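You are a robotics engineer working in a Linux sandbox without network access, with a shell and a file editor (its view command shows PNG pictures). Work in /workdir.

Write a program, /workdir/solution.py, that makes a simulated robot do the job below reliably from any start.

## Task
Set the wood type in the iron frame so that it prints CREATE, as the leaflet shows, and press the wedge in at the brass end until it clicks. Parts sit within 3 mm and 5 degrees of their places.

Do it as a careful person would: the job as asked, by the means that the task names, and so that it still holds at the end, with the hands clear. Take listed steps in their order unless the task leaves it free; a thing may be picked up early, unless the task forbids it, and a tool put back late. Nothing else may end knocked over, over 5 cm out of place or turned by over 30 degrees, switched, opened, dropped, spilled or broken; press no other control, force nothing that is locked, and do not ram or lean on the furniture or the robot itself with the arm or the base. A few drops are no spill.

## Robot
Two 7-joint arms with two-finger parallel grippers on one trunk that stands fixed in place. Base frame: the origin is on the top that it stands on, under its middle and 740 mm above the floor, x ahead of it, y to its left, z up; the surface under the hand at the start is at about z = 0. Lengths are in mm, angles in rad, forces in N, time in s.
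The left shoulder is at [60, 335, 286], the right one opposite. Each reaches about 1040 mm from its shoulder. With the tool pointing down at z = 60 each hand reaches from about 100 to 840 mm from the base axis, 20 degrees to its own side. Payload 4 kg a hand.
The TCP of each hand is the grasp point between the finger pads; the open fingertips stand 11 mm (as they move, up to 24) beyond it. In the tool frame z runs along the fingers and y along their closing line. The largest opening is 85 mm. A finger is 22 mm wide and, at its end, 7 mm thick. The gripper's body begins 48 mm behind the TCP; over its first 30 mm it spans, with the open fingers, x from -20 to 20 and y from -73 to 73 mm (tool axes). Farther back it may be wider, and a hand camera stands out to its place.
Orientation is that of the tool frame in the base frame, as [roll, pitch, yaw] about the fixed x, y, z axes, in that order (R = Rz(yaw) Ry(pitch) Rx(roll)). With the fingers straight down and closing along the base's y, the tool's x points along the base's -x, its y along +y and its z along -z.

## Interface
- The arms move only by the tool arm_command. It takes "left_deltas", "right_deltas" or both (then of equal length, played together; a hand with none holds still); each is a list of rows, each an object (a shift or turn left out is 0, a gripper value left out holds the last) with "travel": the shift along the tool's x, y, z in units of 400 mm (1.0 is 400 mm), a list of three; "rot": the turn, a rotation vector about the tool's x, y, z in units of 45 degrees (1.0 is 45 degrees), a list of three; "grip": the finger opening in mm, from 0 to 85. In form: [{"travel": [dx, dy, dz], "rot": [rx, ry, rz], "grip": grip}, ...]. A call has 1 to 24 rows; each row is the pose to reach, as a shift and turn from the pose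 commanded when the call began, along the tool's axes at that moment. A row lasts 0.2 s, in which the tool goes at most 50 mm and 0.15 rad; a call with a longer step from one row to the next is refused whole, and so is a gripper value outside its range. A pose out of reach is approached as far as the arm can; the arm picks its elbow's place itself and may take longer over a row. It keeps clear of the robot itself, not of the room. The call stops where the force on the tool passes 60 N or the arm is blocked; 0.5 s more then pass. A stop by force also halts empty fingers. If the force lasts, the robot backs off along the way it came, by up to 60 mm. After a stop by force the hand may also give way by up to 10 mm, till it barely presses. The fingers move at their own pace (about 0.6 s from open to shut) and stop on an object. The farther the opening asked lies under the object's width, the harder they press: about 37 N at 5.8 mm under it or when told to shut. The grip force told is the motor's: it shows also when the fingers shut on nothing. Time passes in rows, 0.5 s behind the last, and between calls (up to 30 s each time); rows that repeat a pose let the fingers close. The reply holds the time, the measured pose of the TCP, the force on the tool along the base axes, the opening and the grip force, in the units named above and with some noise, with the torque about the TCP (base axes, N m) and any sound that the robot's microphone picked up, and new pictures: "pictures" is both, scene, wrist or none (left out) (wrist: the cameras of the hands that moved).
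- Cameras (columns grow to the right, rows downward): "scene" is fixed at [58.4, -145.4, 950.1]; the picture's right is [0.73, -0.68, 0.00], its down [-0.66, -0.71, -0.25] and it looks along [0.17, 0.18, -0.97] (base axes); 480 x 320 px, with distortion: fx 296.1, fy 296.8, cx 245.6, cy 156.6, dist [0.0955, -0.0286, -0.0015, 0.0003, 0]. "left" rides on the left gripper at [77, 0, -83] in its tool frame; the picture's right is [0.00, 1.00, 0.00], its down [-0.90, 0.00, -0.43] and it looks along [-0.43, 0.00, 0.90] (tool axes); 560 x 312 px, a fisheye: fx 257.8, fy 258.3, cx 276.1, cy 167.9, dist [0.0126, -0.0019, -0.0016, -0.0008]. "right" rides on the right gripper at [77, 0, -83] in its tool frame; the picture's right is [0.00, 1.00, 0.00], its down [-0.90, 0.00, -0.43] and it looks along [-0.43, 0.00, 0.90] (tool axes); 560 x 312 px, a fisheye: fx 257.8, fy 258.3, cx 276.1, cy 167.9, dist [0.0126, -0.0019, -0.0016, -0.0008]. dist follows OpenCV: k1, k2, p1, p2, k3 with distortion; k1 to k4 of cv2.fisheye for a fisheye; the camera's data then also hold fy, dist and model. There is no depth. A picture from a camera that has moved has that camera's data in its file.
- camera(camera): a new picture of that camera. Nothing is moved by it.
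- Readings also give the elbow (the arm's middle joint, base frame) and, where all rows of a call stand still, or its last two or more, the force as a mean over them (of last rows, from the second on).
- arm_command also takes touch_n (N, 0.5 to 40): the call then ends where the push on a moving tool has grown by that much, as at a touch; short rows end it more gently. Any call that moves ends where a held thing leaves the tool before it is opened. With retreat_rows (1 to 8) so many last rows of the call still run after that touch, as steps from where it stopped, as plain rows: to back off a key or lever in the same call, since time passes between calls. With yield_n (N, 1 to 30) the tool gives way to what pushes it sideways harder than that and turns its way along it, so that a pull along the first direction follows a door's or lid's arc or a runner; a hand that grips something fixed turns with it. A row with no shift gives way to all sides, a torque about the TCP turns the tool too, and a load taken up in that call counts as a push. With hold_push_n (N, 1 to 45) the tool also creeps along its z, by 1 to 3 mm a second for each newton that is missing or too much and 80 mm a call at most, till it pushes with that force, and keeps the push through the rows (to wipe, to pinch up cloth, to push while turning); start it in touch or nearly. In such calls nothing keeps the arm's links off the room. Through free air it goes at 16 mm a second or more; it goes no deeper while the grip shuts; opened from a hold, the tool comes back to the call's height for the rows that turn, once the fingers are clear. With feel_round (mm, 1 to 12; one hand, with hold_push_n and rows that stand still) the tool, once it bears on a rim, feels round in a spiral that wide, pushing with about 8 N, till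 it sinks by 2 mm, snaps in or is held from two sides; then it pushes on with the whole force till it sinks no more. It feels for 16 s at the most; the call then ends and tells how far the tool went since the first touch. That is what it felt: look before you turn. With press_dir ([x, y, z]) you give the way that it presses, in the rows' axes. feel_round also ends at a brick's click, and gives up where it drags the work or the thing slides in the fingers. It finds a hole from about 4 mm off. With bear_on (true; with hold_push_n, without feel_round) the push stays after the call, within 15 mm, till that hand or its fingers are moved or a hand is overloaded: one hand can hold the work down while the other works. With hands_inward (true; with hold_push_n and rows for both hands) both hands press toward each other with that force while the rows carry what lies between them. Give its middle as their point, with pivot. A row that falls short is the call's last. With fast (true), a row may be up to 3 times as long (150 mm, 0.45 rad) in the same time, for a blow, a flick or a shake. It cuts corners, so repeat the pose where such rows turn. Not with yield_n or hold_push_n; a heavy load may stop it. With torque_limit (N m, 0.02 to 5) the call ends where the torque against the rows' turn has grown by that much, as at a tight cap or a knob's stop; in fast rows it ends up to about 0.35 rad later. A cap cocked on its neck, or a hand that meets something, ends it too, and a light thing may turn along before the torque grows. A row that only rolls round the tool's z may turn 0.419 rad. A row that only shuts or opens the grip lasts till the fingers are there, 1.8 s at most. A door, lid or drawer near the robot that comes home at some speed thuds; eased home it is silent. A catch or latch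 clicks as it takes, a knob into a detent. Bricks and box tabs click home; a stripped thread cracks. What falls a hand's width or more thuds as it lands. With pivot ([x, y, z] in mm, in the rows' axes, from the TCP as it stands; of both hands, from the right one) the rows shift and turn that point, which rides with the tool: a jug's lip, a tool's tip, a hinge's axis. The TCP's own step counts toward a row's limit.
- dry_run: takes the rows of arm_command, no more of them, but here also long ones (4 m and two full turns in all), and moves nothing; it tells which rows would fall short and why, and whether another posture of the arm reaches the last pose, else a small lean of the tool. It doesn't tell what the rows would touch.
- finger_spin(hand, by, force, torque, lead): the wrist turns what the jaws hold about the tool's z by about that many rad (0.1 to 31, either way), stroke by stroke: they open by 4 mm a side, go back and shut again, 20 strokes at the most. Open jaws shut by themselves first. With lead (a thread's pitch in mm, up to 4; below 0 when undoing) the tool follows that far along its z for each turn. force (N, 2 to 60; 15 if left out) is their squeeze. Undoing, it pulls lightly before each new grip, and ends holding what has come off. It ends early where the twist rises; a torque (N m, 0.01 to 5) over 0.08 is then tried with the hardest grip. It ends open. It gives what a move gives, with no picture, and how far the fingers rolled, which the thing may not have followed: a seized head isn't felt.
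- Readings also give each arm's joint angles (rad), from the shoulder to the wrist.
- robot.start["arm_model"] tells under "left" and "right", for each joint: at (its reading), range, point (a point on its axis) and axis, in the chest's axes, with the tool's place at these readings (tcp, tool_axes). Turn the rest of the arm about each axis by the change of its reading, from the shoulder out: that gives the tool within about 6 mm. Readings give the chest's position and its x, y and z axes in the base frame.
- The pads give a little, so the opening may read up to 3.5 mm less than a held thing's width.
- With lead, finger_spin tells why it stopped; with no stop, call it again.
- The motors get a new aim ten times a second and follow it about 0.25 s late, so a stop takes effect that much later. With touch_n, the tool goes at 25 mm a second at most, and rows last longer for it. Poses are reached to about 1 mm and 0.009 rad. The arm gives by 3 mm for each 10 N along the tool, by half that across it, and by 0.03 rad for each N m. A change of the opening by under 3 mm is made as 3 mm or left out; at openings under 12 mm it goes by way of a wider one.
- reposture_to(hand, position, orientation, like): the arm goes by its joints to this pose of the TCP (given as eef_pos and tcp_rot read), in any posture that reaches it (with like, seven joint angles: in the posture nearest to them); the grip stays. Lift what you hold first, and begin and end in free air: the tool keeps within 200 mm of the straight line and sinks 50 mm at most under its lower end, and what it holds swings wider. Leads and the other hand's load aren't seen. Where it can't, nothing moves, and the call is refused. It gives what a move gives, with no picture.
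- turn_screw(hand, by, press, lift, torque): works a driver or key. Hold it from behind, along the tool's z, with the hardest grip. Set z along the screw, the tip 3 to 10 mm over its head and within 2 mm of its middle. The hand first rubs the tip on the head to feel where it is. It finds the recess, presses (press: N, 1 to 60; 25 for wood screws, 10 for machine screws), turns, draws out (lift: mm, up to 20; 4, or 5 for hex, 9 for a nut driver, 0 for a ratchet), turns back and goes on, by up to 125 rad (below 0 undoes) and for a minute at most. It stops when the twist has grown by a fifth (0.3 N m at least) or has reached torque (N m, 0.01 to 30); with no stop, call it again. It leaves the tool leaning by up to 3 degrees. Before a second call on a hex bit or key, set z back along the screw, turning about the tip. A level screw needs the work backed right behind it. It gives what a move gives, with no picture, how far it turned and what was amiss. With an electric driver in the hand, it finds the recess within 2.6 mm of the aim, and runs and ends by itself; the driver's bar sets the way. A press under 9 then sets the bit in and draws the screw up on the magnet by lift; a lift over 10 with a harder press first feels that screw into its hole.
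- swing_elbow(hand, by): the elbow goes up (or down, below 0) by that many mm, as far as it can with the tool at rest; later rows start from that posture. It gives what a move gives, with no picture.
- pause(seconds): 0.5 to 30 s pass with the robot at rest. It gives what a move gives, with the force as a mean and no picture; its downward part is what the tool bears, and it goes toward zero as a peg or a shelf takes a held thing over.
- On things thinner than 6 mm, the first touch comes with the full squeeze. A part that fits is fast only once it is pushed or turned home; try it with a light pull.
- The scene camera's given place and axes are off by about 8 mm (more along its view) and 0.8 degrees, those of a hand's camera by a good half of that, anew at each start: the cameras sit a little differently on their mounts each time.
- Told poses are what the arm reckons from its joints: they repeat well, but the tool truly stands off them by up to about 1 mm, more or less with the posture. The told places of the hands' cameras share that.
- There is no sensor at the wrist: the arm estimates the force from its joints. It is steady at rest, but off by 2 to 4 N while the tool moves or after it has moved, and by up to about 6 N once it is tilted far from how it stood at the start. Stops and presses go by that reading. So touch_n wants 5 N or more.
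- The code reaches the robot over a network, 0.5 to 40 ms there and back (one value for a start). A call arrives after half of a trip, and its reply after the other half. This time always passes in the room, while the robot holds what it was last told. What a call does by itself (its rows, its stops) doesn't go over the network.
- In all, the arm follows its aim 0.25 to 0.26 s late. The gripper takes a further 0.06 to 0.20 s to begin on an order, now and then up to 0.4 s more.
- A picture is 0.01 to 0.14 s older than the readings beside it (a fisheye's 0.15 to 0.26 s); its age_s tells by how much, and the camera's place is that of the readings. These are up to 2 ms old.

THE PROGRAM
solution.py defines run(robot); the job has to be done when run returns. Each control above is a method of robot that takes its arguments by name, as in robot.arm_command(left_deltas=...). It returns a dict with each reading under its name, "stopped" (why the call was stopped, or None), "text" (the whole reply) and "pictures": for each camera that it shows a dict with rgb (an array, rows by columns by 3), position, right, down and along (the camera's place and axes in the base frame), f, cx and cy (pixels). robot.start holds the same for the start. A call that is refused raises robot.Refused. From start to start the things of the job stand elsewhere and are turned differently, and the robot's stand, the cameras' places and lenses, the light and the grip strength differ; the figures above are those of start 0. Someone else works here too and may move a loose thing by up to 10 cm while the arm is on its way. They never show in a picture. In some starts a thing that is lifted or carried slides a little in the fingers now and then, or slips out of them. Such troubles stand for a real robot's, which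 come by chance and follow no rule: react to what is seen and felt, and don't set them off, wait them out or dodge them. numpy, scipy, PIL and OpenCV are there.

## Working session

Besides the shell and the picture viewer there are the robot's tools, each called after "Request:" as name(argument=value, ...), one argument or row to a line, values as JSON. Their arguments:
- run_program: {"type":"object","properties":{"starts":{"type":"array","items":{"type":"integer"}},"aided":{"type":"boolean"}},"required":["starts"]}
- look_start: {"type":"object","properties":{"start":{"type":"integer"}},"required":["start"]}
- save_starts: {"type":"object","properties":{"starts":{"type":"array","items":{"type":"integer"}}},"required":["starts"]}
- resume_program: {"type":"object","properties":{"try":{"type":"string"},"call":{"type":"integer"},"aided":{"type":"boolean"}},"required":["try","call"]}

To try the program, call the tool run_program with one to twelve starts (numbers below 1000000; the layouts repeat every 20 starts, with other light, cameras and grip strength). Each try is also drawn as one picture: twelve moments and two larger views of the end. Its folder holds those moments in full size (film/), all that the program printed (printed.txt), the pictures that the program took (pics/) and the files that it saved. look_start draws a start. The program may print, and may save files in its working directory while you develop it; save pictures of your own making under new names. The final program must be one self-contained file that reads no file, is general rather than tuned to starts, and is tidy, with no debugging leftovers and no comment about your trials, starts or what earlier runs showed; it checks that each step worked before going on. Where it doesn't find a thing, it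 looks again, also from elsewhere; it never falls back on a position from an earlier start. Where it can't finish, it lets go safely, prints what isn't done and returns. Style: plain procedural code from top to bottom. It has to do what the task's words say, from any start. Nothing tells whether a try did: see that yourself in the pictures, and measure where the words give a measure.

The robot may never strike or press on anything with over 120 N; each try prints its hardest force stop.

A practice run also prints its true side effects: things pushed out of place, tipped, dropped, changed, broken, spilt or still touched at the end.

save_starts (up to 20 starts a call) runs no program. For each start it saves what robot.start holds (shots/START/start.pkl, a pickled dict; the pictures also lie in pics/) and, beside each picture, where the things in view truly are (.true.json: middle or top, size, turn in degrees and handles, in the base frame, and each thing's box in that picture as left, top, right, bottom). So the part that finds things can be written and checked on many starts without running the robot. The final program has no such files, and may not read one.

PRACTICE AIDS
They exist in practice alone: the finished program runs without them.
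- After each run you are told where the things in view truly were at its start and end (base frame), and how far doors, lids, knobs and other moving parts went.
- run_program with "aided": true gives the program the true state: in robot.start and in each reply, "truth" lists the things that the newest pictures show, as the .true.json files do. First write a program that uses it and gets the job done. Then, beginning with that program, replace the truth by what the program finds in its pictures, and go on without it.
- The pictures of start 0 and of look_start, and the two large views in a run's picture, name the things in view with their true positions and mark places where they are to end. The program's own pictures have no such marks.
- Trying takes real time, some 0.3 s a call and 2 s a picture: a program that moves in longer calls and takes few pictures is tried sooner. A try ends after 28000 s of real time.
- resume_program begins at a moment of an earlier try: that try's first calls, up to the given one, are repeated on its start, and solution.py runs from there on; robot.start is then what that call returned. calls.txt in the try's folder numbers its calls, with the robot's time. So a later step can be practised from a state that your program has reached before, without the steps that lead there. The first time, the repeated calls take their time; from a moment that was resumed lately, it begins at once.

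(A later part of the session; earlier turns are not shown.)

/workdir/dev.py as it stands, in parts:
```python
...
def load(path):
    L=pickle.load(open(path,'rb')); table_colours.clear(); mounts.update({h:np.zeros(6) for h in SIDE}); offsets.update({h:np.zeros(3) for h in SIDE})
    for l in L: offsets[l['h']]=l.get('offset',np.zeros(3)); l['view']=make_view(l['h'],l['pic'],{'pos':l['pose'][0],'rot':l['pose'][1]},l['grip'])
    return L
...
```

Request:
run_program(
  starts=[120,121,122,123,124,125,126,127,128,129],
  aided=false,
)

```text
start 120: the program ran to its end; ended at 582 s after 459 calls; force stops 0; side effects: none; picture: runs/024_start120/film.png
truly, at the start (base frame, mm): iron type frame middle [239.0, -23.0, 9.0], turned -20.0 degrees; letter c block middle [223.0, -156.0, 17.0], turned -87.0 degrees; letter r block middle [320.0, 230.0, 17.0], turned -96.0 degrees; letter e block middle [233.0, 295.0, 17.0], turned 4.0 degrees; letter a block middle [240.0, 223.0, 17.0], turned -82.0 degrees; letter t block middle [301.0, -163.0, 17.0], turned 79.0 degrees; letter e block middle [221.0, -228.0, 17.0], turned -105.0 degrees; flower block middle [315.0, 302.0, 17.0], turned -71.0 degrees; red wedge middle [299.0, -235.0, 16.0], turned -85.0 degrees; word stamp leaflet middle [549.0, -75.0, 133.0], turned -95.0 degrees; letter tray middle [295.0, 299.0, 6.0], turned -86.0 degrees; wedge tray middle [279.0, -229.0, 6.0], turned -93.0 degrees; letter k block middle [234.0, 365.0, 17.0], turned -93.0 degrees; letter n block middle [215.0, -298.0, 17.0], turned -84.0 degrees
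truly, at the end (base frame, mm): iron type frame middle [240.0, -24.0, 9.0], turned -20.0 degrees; letter c block middle [314.0, -51.0, 20.0], turned -20.0 degrees; letter r block middle [291.0, -42.0, 20.0], turned -20.0 degrees; letter e block middle [199.0, -9.0, 20.0], turned -20.0 degrees; letter a block middle [245.0, -26.0, 20.0], turned -20.0 degrees; letter t block middle [221.0, -17.0, 20.0], turned -20.0 degrees; letter e block middle [268.0, -34.0, 20.0], turned -20.0 degrees; flower block middle [179.0, -2.0, 20.0], turned 160.0 degrees; red wedge middle [162.0, 4.0, 19.0], turned 160.0 degrees; pink t-shirt middle [265.0, 557.0, 22.0], its own corners (two of the hem, then the upper outer ends) [[288.0, 507.0, 3.0], [259.0, 561.0, 2.0], [327.0, 590.0, 1.0], [150.0, 513.0, 2.0]], the middle of its top edge [230.0, 602.0, 2.0], 22% lying open; letter k block middle [234.0, 365.0, 17.0], turned -93.0 degrees
CREATE is set and the wedge has clicked.

start 121: the program ran to its end; ended at 705 s after 554 calls; force stops 0; side effects: none; picture: runs/024_start121/film.png
truly, at the start (base frame, mm): iron type frame middle [305.0, 68.0, 9.0], turned -169.0 degrees; letter c block middle [265.0, -168.0, 17.0], turned -86.0 degrees; letter r block middle [356.0, 271.0, 17.0], turned -102.0 degrees; letter e block middle [276.0, 343.0, 17.0], turned -2.0 degrees; letter a block middle [276.0, 271.0, 17.0], turned -88.0 degrees; letter t block middle [343.0, -172.0, 17.0], turned 80.0 degrees; letter e block middle [265.0, -240.0, 17.0], turned -104.0 degrees; flower block middle [358.0, 343.0, 17.0], turned -77.0 degrees; red wedge middle [343.0, -244.0, 16.0], turned -84.0 degrees; word stamp leaflet middle [592.0, 106.0, 133.0], turned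 -87.0 degrees; letter tray middle [338.0, 341.0, 6.0], turned -92.0 degrees; wedge tray middle [323.0, -239.0, 6.0], turned -92.0 degrees; letter k block middle [284.0, 413.0, 17.0], turned -99.0 degrees; letter n block middle [260.0, -309.0, 17.0], turned -83.0 degrees; pink t-shirt middle [315.0, 607.0, 22.0], its own corners (two of the hem, then the upper outer ends) [[338.0, 557.0, 3.0], [309.0, 611.0, 2.0], [377.0, 640.0, 1.0], [200.0, 563.0, 2.0]], the middle of its top edge [280.0, 652.0, 2.0], 22% lying open
truly, at the end (base frame, mm): iron type frame middle [305.0, 69.0, 9.0], turned -168.0 degrees; letter c block middle [228.0, 53.0, 20.0], turned -168.0 degrees; letter r block middle [253.0, 58.0, 20.0], turned -168.0 degrees; letter e block middle [348.0, 78.0, 20.0], turned -168.0 degrees; letter a block middle [300.0, 68.0, 20.0], turned -168.0 degrees; letter t block middle [325.0, 73.0, 20.0], turned -168.0 degrees; letter e block middle [276.0, 63.0, 20.0], turned -168.0 degrees; flower block middle [368.0, 83.0, 20.0], turned -168.0 degrees; red wedge middle [386.0, 86.0, 19.0], turned 11.0 degrees; letter k block middle [284.0, 413.0, 17.0], turned -99.0 degrees; letter tray middle [338.0, 341.0, 6.0], turned -92.0 degrees; pink t-shirt middle [315.0, 607.0, 22.0], its own corners (two of the hem, then the upper outer ends) [[338.0, 557.0, 3.0], [309.0, 611.0, 2.0], [377.0, 640.0, 1.0], [200.0, 563.0, 2.0]], the middle of its top edge [280.0, 652.0, 2.0], 22% lying open
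CREATE is set and the wedge has clicked.

start 122: the program ran to its end; ended at 492 s after 381 calls; force stops 0; side effects: none; picture: runs/024_start122/film.png
truly, at the start (base frame, mm): iron type frame middle [228.0, 1.0, 9.0], turned 110.0 degrees; letter c block middle [215.0, -226.0, 17.0], turned -77.0 degrees; letter r block middle [293.0, 178.0, 17.0], turned -101.0 degrees; letter e block middle [212.0, 250.0, 17.0], turned -1.0 degrees; letter a block middle [213.0, 178.0, 17.0], turned -87.0 degrees; letter t block middle [293.0, -219.0, 17.0], turned 89.0 degrees; letter e block middle [225.0, -298.0, 17.0], turned -95.0 degrees; flower block middle [294.0, 250.0, 17.0], turned -76.0 degrees; red wedge middle [303.0, -291.0, 16.0], turned -75.0 degrees; word stamp leaflet middle [545.0, -11.0, 133.0], turned -89.0 degrees; wedge tray middle [283.0, -289.0, 6.0], turned -83.0 degrees; letter n block middle [231.0, -367.0, 17.0], turned -74.0 degrees; letter tray middle [274.0, 249.0, 6.0], turned -91.0 degrees; letter k block middle [219.0, 320.0, 17.0], turned -98.0 degrees
truly, at the end (base frame, mm): iron type frame middle [228.0, 1.0, 9.0], turned 110.0 degrees; letter c block middle [202.0, 75.0, 20.0], turned 110.0 degrees; letter r block middle [210.0, 51.0, 20.0], turned 110.0 degrees; letter e block middle [243.0, -40.0, 20.0], turned 110.0 degrees; letter a block middle [226.0, 6.0, 20.0], turned 110.0 degrees; letter t block middle [236.0, -18.0, 20.0], turned 110.0 degrees; letter e block middle [218.0, 29.0, 20.0], turned 110.0 degrees; flower block middle [251.0, -60.0, 20.0], turned -70.0 degrees; red wedge middle [256.0, -77.0, 19.0], turned -70.0 degrees; pink t-shirt middle [265.0, 557.0, 22.0], its own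 corners (two of the hem, then the upper outer ends) [[288.0, 506.0, 3.0], [259.0, 561.0, 2.0], [327.0, 589.0, 1.0], [150.0, 513.0, 2.0]], the middle of its top edge [230.0, 602.0, 2.0], 22% lying open
CREATE is set and the wedge has clicked.

start 123: the program ran to its end; ended at 634 s after 493 calls; force stops 0; side effects: none; picture: runs/024_start123/film.png
truly, at the start (base frame, mm): iron type frame middle [288.0, 13.0, 9.0], turned -75.0 degrees; letter c block middle [245.0, -171.0, 17.0], turned -87.0 degrees; letter r block middle [306.0, 208.0, 17.0], turned -102.0 degrees; letter e block middle [227.0, 281.0, 17.0], turned -2.0 degrees; letter a block middle [226.0, 209.0, 17.0], turned -88.0 degrees; letter t block middle [323.0, -176.0, 17.0], turned 79.0 degrees; letter e block middle [244.0, -243.0, 17.0], turned -105.0 degrees; flower block middle [309.0, 280.0, 17.0], turned -77.0 degrees; red wedge middle [322.0, -248.0, 16.0], turned -85.0 degrees; word stamp leaflet middle [564.0, -26.0, 133.0], turned -91.0 degrees; letter tray middle [289.0, 279.0, 6.0], turned -92.0 degrees; wedge tray middle [302.0, -243.0, 6.0], turned -93.0 degrees; letter n block middle [239.0, -313.0, 17.0], turned -84.0 degrees; letter k block middle [236.0, 351.0, 17.0], turned -99.0 degrees
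truly, at the end (base frame, mm): iron type frame middle [288.0, 13.0, 9.0], turned -75.0 degrees; letter c block middle [308.0, -63.0, 20.0], turned -75.0 degrees; letter r block middle [302.0, -39.0, 20.0], turned -75.0 degrees; letter e block middle [276.0, 55.0, 20.0], turned -75.0 degrees; letter a block middle [289.0, 8.0, 20.0], turned -75.0 degrees; letter t block middle [282.0, 33.0, 20.0], turned -75.0 degrees; letter e block middle [295.0, -16.0, 20.0], turned -75.0 degrees; flower block middle [271.0, 76.0, 20.0], turned -75.0 degrees; red wedge middle [266.0, 93.0, 19.0], turned -75.0 degrees; pink t-shirt middle [265.0, 557.0, 22.0], its own corners (two of the hem, then the upper outer ends) [[288.0, 507.0, 3.0], [259.0, 561.0, 2.0], [327.0, 590.0, 1.0], [150.0, 513.0, 2.0]], the middle of its top edge [230.0, 602.0, 2.0], 22% lying open
CREATE is set and the wedge has clicked.

start 124: the program ran to its end; ended at 516 s after 414 calls; force stops 0; side effects: none; picture: runs/024_start124/film.png
truly, at the start (base frame, mm): iron type frame middle [278.0, 43.0, 9.0], turned -142.0 degrees; letter c block middle [272.0, -120.0, 17.0], turned -88.0 degrees; letter r block middle [364.0, 211.0, 17.0], turned -95.0 degrees; letter e block middle [276.0, 274.0, 17.0], turned 5.0 degrees; letter a block middle [284.0, 203.0, 17.0], turned -81.0 degrees; letter t block middle [350.0, -128.0, 17.0], turned 78.0 degrees; letter e block middle [268.0, -192.0, 17.0], turned -106.0 degrees; flower block middle [358.0, 283.0, 17.0], turned -70.0 degrees; red wedge middle [346.0, -200.0, 16.0], turned -86.0 degrees; word stamp leaflet middle [605.0, -33.0, 133.0], turned -92.0 degrees; letter tray middle [338.0, 279.0, 6.0], turned -85.0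 degrees; wedge tray middle [326.0, -194.0, 6.0], turned -94.0 degrees; letter k block middle [276.0, 345.0, 17.0], turned -92.0 degrees; letter n block middle [261.0, -261.0, 17.0], turned -85.0 degrees; pink t-shirt middle [315.0, 607.0, 22.0], its own corners (two of the hem, then the upper outer ends) [[338.0, 557.0, 3.0], [309.0, 611.0, 2.0], [377.0, 640.0, 1.0], [200.0, 563.0, 2.0]], the middle of its top edge [280.0, 652.0, 2.0], 22% lying open
truly, at the end (base frame, mm): iron type frame middle [278.0, 43.0, 9.0], turned -142.0 degrees; letter c block middle [216.0, -5.0, 20.0], turned -142.0 degrees; letter r block middle [236.0, 10.0, 20.0], turned -142.0 degrees; letter e block middle [314.0, 69.0, 20.0], turned -142.0 degrees; letter a block middle [275.0, 40.0, 20.0], turned -142.0 degrees; letter t block middle [295.0, 55.0, 20.0], turned -142.0 degrees; letter e block middle [255.0, 25.0, 20.0], turned -142.0 degrees; flower block middle [330.0, 82.0, 20.0], turned 38.0 degrees; red wedge middle [344.0, 93.0, 19.0], turned 38.0 degrees; pink t-shirt middle [315.0, 607.0, 22.0], its own corners (two of the hem, then the upper outer ends) [[338.0, 557.0, 3.0], [309.0, 611.0, 2.0], [377.0, 640.0, 1.0], [200.0, 563.0, 2.0]], the middle of its top edge [280.0, 652.0, 2.0], 22% lying open; letter k block middle [276.0, 345.0, 17.0], turned -92.0 degrees
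CREATE is set and the wedge has clicked.

start 125: the program ran to its end; ended at 447 s after 361 calls; force stops 0; side effects: none; picture: runs/024_start125/film.png
truly, at the start (base frame, mm): iron type frame middle [307.0, 49.0, 9.0], turned 138.0 degrees; letter c block middle [287.0, -153.0, 17.0], turned -92.0 degrees; letter r block middle [351.0, 277.0, 17.0], turned -106.0 degrees; letter e block middle [277.0, 355.0, 17.0], turned -6.0 degrees; letter a block middle [271.0, 284.0, 17.0], turned -92.0 degrees; letter t block middle [364.0, -166.0, 17.0], turned 74.0 degrees; letter e block middle [279.0, -225.0, 17.0], turned -110.0 degrees; flower block middle [359.0, 348.0, 17.0], turned -81.0 degrees; red wedge middle [356.0, -238.0, 16.0], turned -90.0 degrees; wedge tray middle [337.0, -231.0, 6.0], turned -98.0 degrees; letter n block middle [267.0, -294.0, 17.0], turned -89.0 degrees; word stamp leaflet middle [611.0, 103.0, 133.0], turned -90.0 degrees; letter tray middle [339.0, 349.0, 6.0], turned -96.0 degrees; letter k block middle [291.0, 424.0, 17.0], turned -103.0 degrees
truly, at the end (base frame, mm): iron type frame middle [307.0, 49.0, 9.0], turned 138.0 degrees; letter c block middle [249.0, 101.0, 20.0], turned 138.0 degrees; letter r block middle [268.0, 85.0, 20.0], turned 138.0 degrees; letter e block middle [340.0, 19.0, 20.0], turned 138.0 degrees; letter a block middle [304.0, 52.0, 20.0], turned 138.0 degrees; letter t block middle [323.0, 35.0, 20.0], turned 138.0 degrees; letter e block middle [286.0, 69.0, 20.0], turned 138.0 degrees; flower block middle [355.0, 5.0, 20.0], turned -42.0 degrees; red wedge middle [369.0, -7.0, 19.0], turned -43.0 degrees; letter k block middle [291.0, 424.0, 17.0], turned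 -103.0 degrees; letter tray middle [339.0, 349.0, 6.0], turned -96.0 degrees; pink t-shirt middle [315.0, 607.0, 22.0], its own corners (two of the hem, then the upper outer ends) [[338.0, 556.0, 3.0], [309.0, 611.0, 2.0], [377.0, 639.0, 1.0], [200.0, 563.0, 2.0]], the middle of its top edge [280.0, 652.0, 2.0], 22% lying open
CREATE is set and the wedge has clicked.

start 126: the program ran to its end; ended at 497 s after 371 calls; force stops 0; side effects: none; picture: runs/024_start126/film.png
truly, at the start (base frame, mm): iron type frame middle [292.0, 65.0, 9.0], turned 88.0 degrees; letter c block middle [268.0, -176.0, 17.0], turned -82.0 degrees; letter r block middle [360.0, 275.0, 17.0], turned -95.0 degrees; letter e block middle [273.0, 337.0, 17.0], turned 5.0 degrees; letter a block middle [281.0, 266.0, 17.0], turned -81.0 degrees; letter t block middle [346.0, -176.0, 17.0], turned 84.0 degrees; letter e block middle [272.0, -248.0, 17.0], turned -100.0 degrees; flower block middle [354.0, 346.0, 17.0], turned -70.0 degrees; red wedge middle [350.0, -248.0, 16.0], turned -80.0 degrees; word stamp leaflet middle [584.0, 39.0, 133.0], turned -90.0 degrees; wedge tray middle [330.0, -244.0, 6.0], turned -88.0 degrees; letter tray middle [334.0, 343.0, 6.0], turned -85.0 degrees; letter n block middle [272.0, -318.0, 17.0], turned -79.0 degrees; letter k block middle [273.0, 407.0, 17.0], turned -92.0 degrees
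truly, at the end (base frame, mm): iron type frame middle [292.0, 65.0, 9.0], turned 88.0 degrees; letter c block middle [295.0, 143.0, 20.0], turned 88.0 degrees; letter r block middle [294.0, 118.0, 20.0], turned 88.0 degrees; letter e block middle [291.0, 21.0, 20.0], turned 88.0 degrees; letter a block middle [293.0, 70.0, 20.0], turned 88.0 degrees; letter t block middle [292.0, 44.0, 20.0], turned 88.0 degrees; letter e block middle [293.0, 94.0, 20.0], turned 88.0 degrees; flower block middle [291.0, 0.0, 20.0], turned -92.0 degrees; red wedge middle [290.0, -18.0, 19.0], turned -92.0 degrees; letter k block middle [273.0, 407.0, 17.0], turned -92.0 degrees; letter tray middle [334.0, 343.0, 6.0], turned -85.0 degrees; pink t-shirt middle [315.0, 607.0, 22.0], its own corners (two of the hem, then the upper outer ends) [[338.0, 556.0, 3.0], [309.0, 611.0, 2.0], [377.0, 639.0, 1.0], [200.0, 563.0, 2.0]], the middle of its top edge [280.0, 652.0, 2.0], 22% lying open; letter n block middle [272.0, -318.0, 17.0], turned -79.0 degrees
CREATE is set and the wedge has clicked.

start 127: the program ran to its end; ended at 486 s after 395 calls; force stops 0; side effects: none; picture: runs/024_start127/film.png
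truly, at the start (base frame, mm): iron type frame middle [372.0, 108.0, 9.0], turned -20.0 degrees; letter c block middle [295.0, -143.0, 17.0], turned -87.0 degrees; letter r block middle [362.0, 258.0, 17.0], turned -92.0 degrees; letter e block middle [271.0, 317.0, 17.0], turned 8.0 degrees; letter a block middle [283.0, 246.0, 17.0], turned -78.0 degrees; letter t block middle [373.0, -148.0, 17.0], turned 79.0 degrees; letter e block middle [294.0, -215.0, 17.0], turned -105.0 degrees; flower block middle [352.0, 330.0, 17.0], turned -67.0 degrees; red wedge middle [372.0, -220.0, 16.0], turned -85.0 degrees; word stamp leaflet middle [612.0, 17.0, 133.0], turned -89.0 degrees; wedge tray middle [352.0, -215.0, 6.0], turned -93.0 degrees; letter n block middle [289.0, -285.0, 17.0], turned -84.0 degrees; letter tray middle [333.0, 325.0, 6.0], turned -82.0 degrees; letter k block middle [268.0, 387.0, 17.0], turned -89.0 degrees; pink t-shirt middle [315.0, 607.0, 22.0], its own corners (two of the hem, then the upper outer ends) [[338.0, 556.0, 3.0], [309.0, 611.0, 2.0], [377.0, 639.0, 1.0], [200.0, 563.0, 2.0]], the middle of its top edge [280.0, 652.0, 2.0], 22% lying open
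truly, at the end (base frame, mm): iron type frame middle [295.0, 75.0, 9.0], turned -18.0 degrees; letter c block middle [369.0, 51.0, 20.0], turned -18.0 degrees; letter r block middle [345.0, 59.0, 20.0], turned -18.0 degrees; letter e block middle [252.0, 88.0, 20.0], turned -18.0 degrees; letter a block middle [299.0, 73.0, 20.0], turned -18.0 degrees; letter t block middle [275.0, 81.0, 20.0], turned -18.0 degrees; letter e block middle [322.0, 66.0, 20.0], turned -18.0 degrees; flower block middle [232.0, 95.0, 20.0], turned -18.0 degrees; red wedge middle [215.0, 100.0, 19.0], turned 163.0 degrees; letter k block middle [268.0, 387.0, 17.0], turned -89.0 degrees; pink t-shirt middle [315.0, 607.0, 22.0], its own corners (two of the hem, then the upper outer ends) [[338.0, 556.0, 3.0], [309.0, 611.0, 2.0], [377.0, 639.0, 1.0], [200.0, 563.0, 2.0]], the middle of its top edge [280.0, 652.0, 2.0], 22% lying open; letter tray middle [333.0, 325.0, 6.0], turned -82.0 degrees
CREATE is set and the wedge has clicked.

start 128: the program ran to its end; ended at 568 s after 431 calls; force stops 0; side effects: none; picture: runs/024_start128/film.png
truly, at the start (base frame, mm): iron type frame middle [260.0, 60.0, 9.0], turned 59.0 degrees; letter c block middle [271.0, -182.0, 17.0], turned -76.0 degrees; letter r block middle [359.0, 266.0, 17.0], turned -104.0 degrees; letter e block middle [281.0, 341.0, 17.0], turned -4.0 degrees; letter a block middle [279.0, 269.0, 17.0], turned -90.0 degrees; letter t block middle [348.0, -173.0, 17.0], turned 90.0 degrees; letter e block middle [283.0, -253.0, 17.0], turned -94.0 degrees; flower block middle [363.0, 338.0, 17.0], turned -79.0 degrees; red wedge middle [361.0, -244.0, 16.0], turned -74.0 degrees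; wedge tray middle [340.0, -243.0, 6.0], turned -82.0 degrees; word stamp leaflet middle [603.0, 26.0, 133.0], turned -92.0 degrees; letter tray middle [343.0, 337.0, 6.0], turned -94.0 degrees; letter n block middle [291.0, -323.0, 17.0], turned -73.0 degrees; letter k block middle [291.0, 411.0, 17.0], turned -101.0 degrees
truly, at the end (base frame, mm): iron type frame middle [260.0, 60.0, 9.0], turned 59.0 degrees; letter c block middle [300.0, 127.0, 20.0], turned 59.0 degrees; letter r block middle [287.0, 106.0, 20.0], turned 59.0 degrees; letter e block middle [275.0, 85.0, 20.0], turned 59.0 degrees; letter a block middle [262.0, 64.0, 20.0], turned 59.0 degrees; letter t block middle [249.0, 42.0, 20.0], turned 59.0 degrees; letter e block middle [237.0, 22.0, 20.0], turned 59.0 degrees; flower block middle [226.0, 4.0, 20.0], turned -121.0 degrees; red wedge middle [217.0, -11.0, 19.0], turned -121.0 degrees; letter k block middle [291.0, 411.0, 17.0], turned -101.0 degrees; letter tray middle [343.0, 337.0, 6.0], turned -94.0 degrees; pink t-shirt middle [315.0, 607.0, 22.0], its own corners (two of the hem, then the upper outer ends) [[338.0, 556.0, 3.0], [309.0, 611.0, 2.0], [377.0, 639.0, 1.0], [200.0, 563.0, 2.0]], the middle of its top edge [280.0, 652.0, 2.0], 22% lying open; letter n block middle [291.0, -323.0, 17.0], turned -73.0 degrees
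CREATE is set and the wedge has clicked.

start 129: the program ran to its end; ended at 622 s after 468 calls; force stops 0; side effects: none; picture: runs/024_start129/film.png
truly, at the start (base frame, mm): iron type frame middle [253.0, 11.0, 9.0], turned -180.0 degrees; letter c block middle [241.0, -178.0, 17.0], turned -85.0 degrees; letter r block middle [314.0, 231.0, 17.0], turned -97.0 degrees; letter e block middle [229.0, 296.0, 17.0], turned 3.0 degrees; letter a block middle [234.0, 224.0, 17.0], turned -83.0 degrees; letter t block middle [319.0, -182.0, 17.0], turned 81.0 degrees; letter e block middle [241.0, -250.0, 17.0], turned -103.0 degrees; flower block middle [310.0, 303.0, 17.0], turned -72.0 degrees; red wedge middle [319.0, -254.0, 16.0], turned -83.0 degrees; word stamp leaflet middle [546.0, -52.0, 133.0], turned -90.0 degrees; letter tray middle [290.0, 299.0, 6.0], turned -87.0 degrees; wedge tray middle [299.0, -249.0, 6.0], turned -91.0 degrees; letter k block middle [231.0, 366.0, 17.0], turned -94.0 degrees; letter n block middle [238.0, -320.0, 17.0], turned -82.0 degrees
truly, at the end (base frame, mm): iron type frame middle [252.0, 11.0, 9.0], turned -180.0 degrees; letter c block middle [174.0, 11.0, 20.0], turned -180.0 degrees; letter r block middle [199.0, 11.0, 20.0], turned -180.0 degrees; letter e block middle [297.0, 11.0, 20.0], turned -180.0 degrees; letter a block middle [248.0, 11.0, 20.0], turned -180.0 degrees; letter t block middle [273.0, 11.0, 20.0], turned -180.0 degrees; letter e block middle [223.0, 11.0, 20.0], turned -180.0 degrees; flower block middle [318.0, 11.0, 20.0], turned 0.0 degrees; red wedge middle [336.0, 11.0, 19.0], turned 0.0 degrees; pink t-shirt middle [265.0, 557.0, 22.0], its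 own corners (two of the hem, then the upper outer ends) [[288.0, 507.0, 3.0], [259.0, 561.0, 2.0], [327.0, 590.0, 1.0], [150.0, 513.0, 2.0]], the middle of its top edge [230.0, 602.0, 2.0], 22% lying open
CREATE is set and the wedge has clicked.
```

```bash
cd /workdir; cat > check.py <<'E'
import sys,math,numpy as np
# rows: start | frame | C | R | E | A | T | E | flower | wedge   (x y z yaw)
slots=dict(C=79,R=53.9,E1=29.8,A=5.2,T=-20.4,E2=-43.5,F=-64.6,W=-81.7)
for line in sys.stdin.read().strip().split('\n'):
    s,*b=line.split('|'); b=[np.array(x.split(),float) for x in b]; f=b[0]; a=math.radians(f[3])
    R=np.array([[math.cos(a),-math.sin(a)],[math.sin(a),math.cos(a)]])
    P=[((p[:2]-f[:2])@R,p[2],p[3]-f[3]) for p in b[1:]]
    if P[2][0][0]<P[5][0][0]: P[2],P[5]=P[5],P[2]
    e=[math.hypot(p[0][0]-v,p[0][1]) for p,v in zip(P,slots.values())]
    t=[abs((p[2]+m/2)%m-m/2) for p,m in zip(P,[360]*6+[180]*2)]
    print(s,'worst place %.1f mm, worst turn %.0f deg, z'%(max(e),max(t)),[int(p[1]) for p in P])
E
python check.py <<'E'
120|240 -24 9 -20|314 -51 20 -20|291 -42 20 -20|199 -9 20 -20|245 -26 20 -20|221 -17 20 -20|268 -34 20 -20|179 -2 20 160|162 4 19 160
121|305 69 9 -168|228 53 20 -168|253 58 20 -168|348 78 20 -168|300 68 20 -168|325 73 20 -168|276 63 20 -168|368 83 20 -168|386 86 19 11
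122|228 1 9 110|202 75 20 110|210 51 20 110|243 -40 20 110|226 6 20 110|236 -18 20 110|218 29 20 110|251 -60 20 -70|256 -77 19 -70
123|288 13 9 -75|308 -63 20 -75|302 -39 20 -75|276 55 20 -75|289 8 20 -75|282 33 20 -75|295 -16 20 -75|271 76 20 -75|266 93 19 -75
124|278 43 9 -142|216 -5 20 -142|236 10 20 -142|314 69 20 -142|275 40 20 -142|295 55 20 -142|255 25 20 -142|330 82 20 38|344 93 19 38
125|307 49 9 138|249 101 20 138|268 85 20 138|340 19 20 138|304 52 20 138|323 35 20 138|286 69 20 138|355 5 20 -42|369 -7 19 -43
126|292 65 9 88|295 143 20 88|294 118 20 88|291 21 20 88|293 70 20 88|292 44 20 88|293 94 20 88|291 0 20 -92|290 -18 19 -92
127|295 75 9 -18|369 51 20 -18|345 59 20 -18|252 88 20 -18|299 73 20 -18|275 81 20 -18|322 66 20 -18|232 95 20 -18|215 100 19 163
128|260 60 9 59|300 127 20 59|287 106 20 59|275 85 20 59|262 64 20 59|249 42 20 59|237 22 20 59|226 4 20 -121|217 -11 19 -121
129|252 11 9 -180|174 11 20 -180|199 11 20 -180|297 11 20 -180|248 11 20 -180|273 11 20 -180|223 11 20 -180|318 11 20 0|336 11 19 0
E
ls runs/024_start127 runs/024_start127/pics | head -30; head -5 runs/024_start127/calls.txt; cat runs/024_start127/printed.txt
```

```text
120 worst place 1.2 mm, worst turn 0 deg, z [20, 20, 20, 20, 20, 20, 20, 19]
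121 worst place 1.1 mm, worst turn 1 deg, z [20, 20, 20, 20, 20, 20, 20, 19]
122 worst place 1.2 mm, worst turn 0 deg, z [20, 20, 20, 20, 20, 20, 20, 19]
123 worst place 1.4 mm, worst turn 0 deg, z [20, 20, 20, 20, 20, 20, 20, 19]
124 worst place 1.9 mm, worst turn 0 deg, z [20, 20, 20, 20, 20, 20, 20, 19]
125 worst place 1.9 mm, worst turn 1 deg, z [20, 20, 20, 20, 20, 20, 20, 19]
126 worst place 1.6 mm, worst turn 0 deg, z [20, 20, 20, 20, 20, 20, 20, 19]
127 worst place 2.3 mm, worst turn 1 deg, z [20, 20, 20, 20, 20, 20, 20, 19]
128 worst place 1.3 mm, worst turn 0 deg, z [20, 20, 20, 20, 20, 20, 20, 19]
129 worst place 2.3 mm, worst turn 0 deg, z [20, 20, 20, 20, 20, 20, 20, 19]
runs/024_start127:
calls.txt
film
film.png
pics
printed.txt
solution.py

runs/024_start127/pics:
000_left.json
000_left.png
000_right.json
000_right.png
000_scene.json
000_scene.png
008_left.json
008_left.png
014_right.json
014_right.png
023_left.json
023_left.png
028_left.json
028_left.png
033_left.json
033_left.png
039_left.json
039_left.png
045_left.json
045_left.png
049_left.json
1 1.5 s arm_command
2 3.2 s arm_command
3 5.3 s swing_elbow
4 7.8 s arm_command
5 8.9 s arm_command
CREATE is set and the wedge has clicked.
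```

View /workdir/runs/024_start127/film.png

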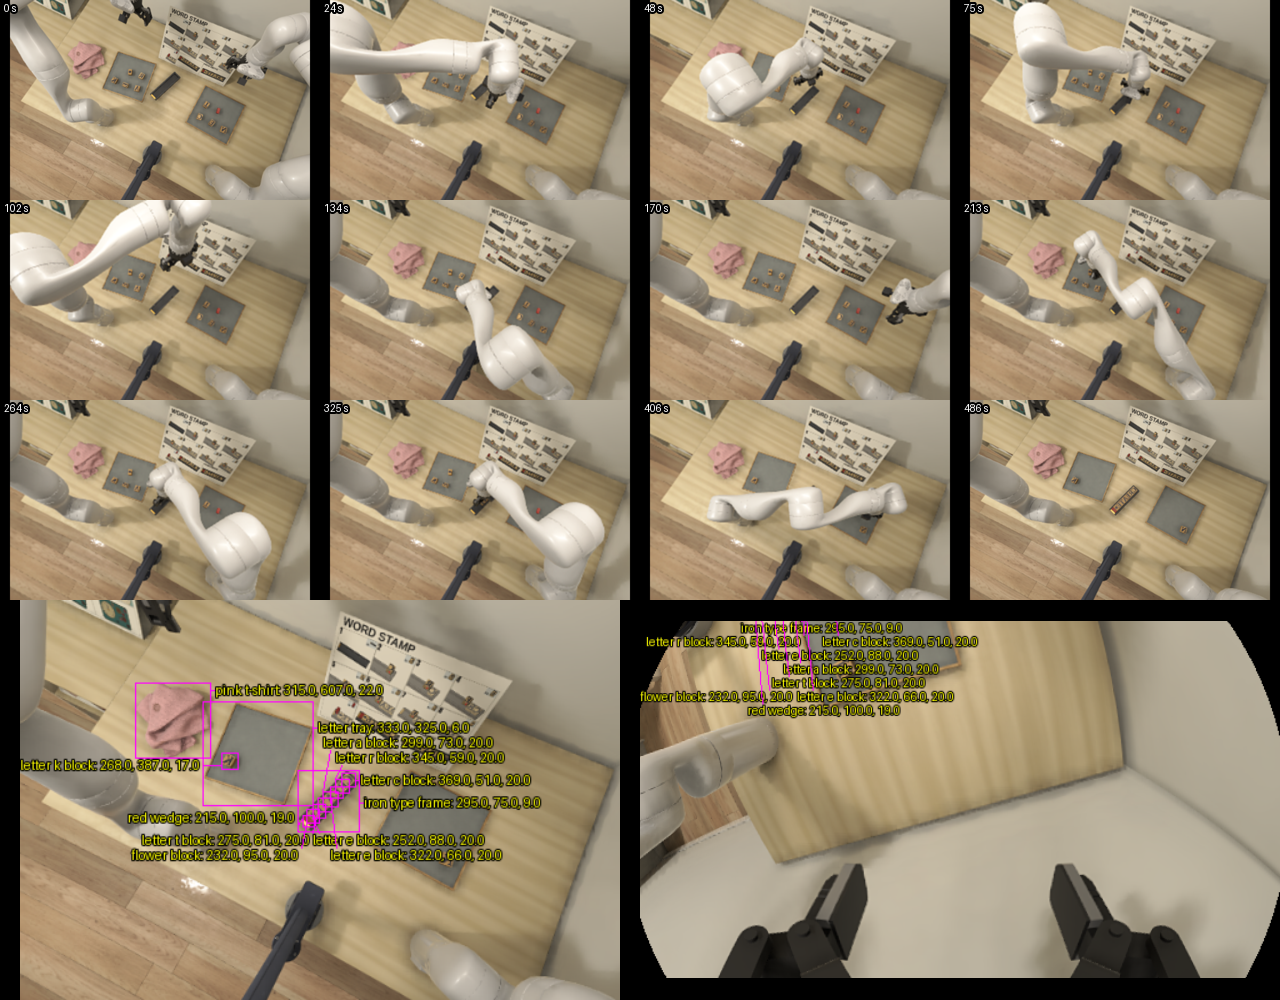

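```bash
cd /workdir; ls start0 start0/pics; cat start0/pics/000_scene.json | head -c 1500; echo; grep -rl "place" shots/0 start0 | head; python - <<'E'
import json
d=json.load(open('/workdir/shots/0/pics/000_scene.true.json'))
print(json.dumps(d)[:2500])
E
```

```text
start0:
pics

start0/pics:
000_left.json
000_left.png
000_right.json
000_right.png
000_scene.json
000_scene.png
{"position": [58.4, -145.4, 950.1], "right": [0.7286, -0.6849, 0.0], "down": [-0.6633, -0.7057, -0.2491], "along": [0.1706, 0.1815, -0.9685], "f": 296.1, "cx": 245.6, "cy": 156.6, "fy": 296.8, "dist": [0.0955, -0.0286, -0.0015, 0.0003, 0], "model": "radial", "age_s": 0.113}
{"time_s": 0.0, "things": [{"name": "iron type frame", "centre": [239.0, -23.0, 9.0], "size": [198.0, 50.0, 18.0], "yaw": -20.0, "tilt": 0, "foot_top_z": [0.0, 18.0], "box": [230, 146, 293, 184]}, {"name": "letter c block", "centre": [223.0, -156.0, 17.0], "size": [24.0, 32.0, 23.0], "yaw": -87.0, "tilt": 0, "foot_top_z": [6.0, 29.0], "box": [281, 191, 294, 205]}, {"name": "letter r block", "centre": [320.0, 230.0, 17.0], "size": [26.0, 32.0, 23.0], "yaw": -96.0, "tilt": 0, "foot_top_z": [6.0, 29.0], "box": [221, 90, 234, 103]}, {"name": "letter e block", "centre": [233.0, 295.0, 17.0], "size": [22.0, 32.0, 23.0], "yaw": 4.0, "tilt": 0, "foot_top_z": [6.0, 29.0], "box": [190, 93, 202, 105]}, {"name": "letter a block", "centre": [240.0, 223.0, 17.0], "size": [27.0, 32.0, 23.0], "yaw": -82.0, "tilt": 0, "foot_top_z": [6.0, 29.0], "box": [205, 106, 217, 120]}, {"name": "letter t block", "centre": [301.0, -163.0, 17.0], "size": [24.0, 32.0, 23.0], "yaw": 79.0, "tilt": 0, "foot_top_z": [6.0, 29.0], "box": [299, 177, 313, 189]}, {"name": "letter e block", "centre": [221.0, -228.0, 17.0], "size": [22.0, 32.0, 23.0], "yaw": -105.0, "tilt":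 0, "foot_top_z": [6.0, 29.0], "box": [296, 210, 310, 221]}, {"name": "flower block", "centre": [315.0, 302.0, 17.0], "size": [20.0, 32.0, 23.0], "yaw": -71.0, "tilt": 0, "foot_top_z": [6.0, 29.0], "box": [207, 76, 217, 89]}, {"name": "red wedge", "centre": [299.0, -235.0, 16.0], "size": [14.0, 31.0, 21.0], "yaw": -85.0, "tilt": 0, "foot_top_z": [6.0, 27.0], "box": [317, 195, 328, 205]}, {"name": "word stamp leaflet", "centre": [549.0, -75.0, 133.0], "size": [420.0, 193.0, 265.0], "yaw": -95.0, "tilt": 0, "foot_top_z": [0.0, 265.0], "box": [276, 3, 446, 181]}, {"name": "wedge tray", "centre": [279.0, -229.0, 6.0], "size": [250.0, 250.0, 11.0], "yaw": -93.0, "tilt": 0, "foot_top_z": [0.0, 11.0], "box": [260, 149, 375, 264]}, {"name": "letter n block", "centre": [215.0, -298.0, 17.0], "size": [29.0, 32.0, 23.0], "yaw": -84.0, "tilt": 0, "foot_top_z": [6.0, 29.0], "box": [311, 227, 327, 242]}, {"name": "letter tray", "centre": [295.0, 299.0, 6.0], "size": [250.0, 250.0, 11.0], "yaw": -86.0, "tilt": 0, "foot_top_z": [0.0, 11.0], "box": [156, 42, 259, 137]}, {"name": "letter k block", "centre": [234.0, 365.0, 17.0], "size": [28.0, 32.0, 23.0], "yaw": -93.0, "tilt": 0, "foot_top_z": [6.0, 29.0], "box": [176, 78, 189, 92]}]}
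```

View /workdir/start0/pics/000_scene.png

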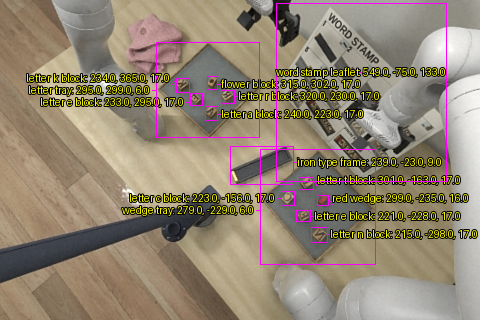

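```bash
cd /workdir; cat > ends1.txt <<'E'
120|240 -24 9 -20|314 -51 20 -20|291 -42 20 -20|199 -9 20 -20|245 -26 20 -20|221 -17 20 -20|268 -34 20 -20|179 -2 20 160|162 4 19 160
121|305 69 9 -168|228 53 20 -168|253 58 20 -168|348 78 20 -168|300 68 20 -168|325 73 20 -168|276 63 20 -168|368 83 20 -168|386 86 19 11
122|228 1 9 110|202 75 20 110|210 51 20 110|243 -40 20 110|226 6 20 110|236 -18 20 110|218 29 20 110|251 -60 20 -70|256 -77 19 -70
123|288 13 9 -75|308 -63 20 -75|302 -39 20 -75|276 55 20 -75|289 8 20 -75|282 33 20 -75|295 -16 20 -75|271 76 20 -75|266 93 19 -75
124|278 43 9 -142|216 -5 20 -142|236 10 20 -142|314 69 20 -142|275 40 20 -142|295 55 20 -142|255 25 20 -142|330 82 20 38|344 93 19 38
125|307 49 9 138|249 101 20 138|268 85 20 138|340 19 20 138|304 52 20 138|323 35 20 138|286 69 20 138|355 5 20 -42|369 -7 19 -43
126|292 65 9 88|295 143 20 88|294 118 20 88|291 21 20 88|293 70 20 88|292 44 20 88|293 94 20 88|291 0 20 -92|290 -18 19 -92
127|295 75 9 -18|369 51 20 -18|345 59 20 -18|252 88 20 -18|299 73 20 -18|275 81 20 -18|322 66 20 -18|232 95 20 -18|215 100 19 163
128|260 60 9 59|300 127 20 59|287 106 20 59|275 85 20 59|262 64 20 59|249 42 20 59|237 22 20 59|226 4 20 -121|217 -11 19 -121
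129|252 11 9 -180|174 11 20 -180|199 11 20 -180|297 11 20 -180|248 11 20 -180|273 11 20 -180|223 11 20 -180|318 11 20 0|336 11 19 0
E
cat > check2.py <<'E'
import sys,math,numpy as np
np.set_printoptions(precision=1,suppress=True,linewidth=160)
A=[]
for line in sys.stdin.read().strip().split('\n'):
    s,*b=line.split('|'); b=[np.array(x.split(),float) for x in b]; f=b[0]; a=math.radians(f[3])
    A.append(sorted([(p[:2]-f[:2])@[math.cos(a),math.sin(a)] for p in b[1:]],reverse=True))
A=np.array(A); w=np.array([24,26,22,27,24,22,20,14.]); iron=91-np.cumsum(w)+w/2
print('mean',A.mean(0)); print('min ',A.min(0)); print('max ',A.max(0)); print('iron',iron); print('brass',iron-3); print('gaps',(-np.diff(A.mean(0))-(w[1:]+w[:-1])/2))
E
python check2.py < ends1.txt; python - <<'E'
from PIL import Image
import glob,numpy as np
ims=[]
for d in sorted(glob.glob('/workdir/runs/024_start*')):
    f=sorted(glob.glob(d+'/pics/*_left.png')+glob.glob(d+'/pics/*_right.png'),key=lambda p:int(p.split('/')[-1].split('_')[0]))[-1]
    ims.append(np.array(Image.open(f).convert('RGB').crop((130,70,430,220)).resize((600,300),Image.BICUBIC)))
ims+=[ims[0]*0]*(-len(ims)%3)
Image.fromarray(np.vstack([np.hstack(ims[i:i+3]) for i in range(0,len(ims),3)])).save('/workdir/tmp/a.png')
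E
```

```text
mean [ 78.3  53.3  29.3   4.7 -20.8 -44.2 -65.3 -83.2]
min  [ 77.8  52.5  28.5   4.  -21.3 -45.  -66.1 -84. ]
max  [ 78.8  54.1  29.8   5.4 -20.2 -43.7 -64.5 -82.8]
iron [ 79.   54.   30.    5.5 -20.  -43.  -64.  -81. ]
brass [ 76.   51.   27.    2.5 -23.  -46.  -67.  -84. ]
gaps [ 0.  -0.   0.   0.   0.4  0.   0.9]
```

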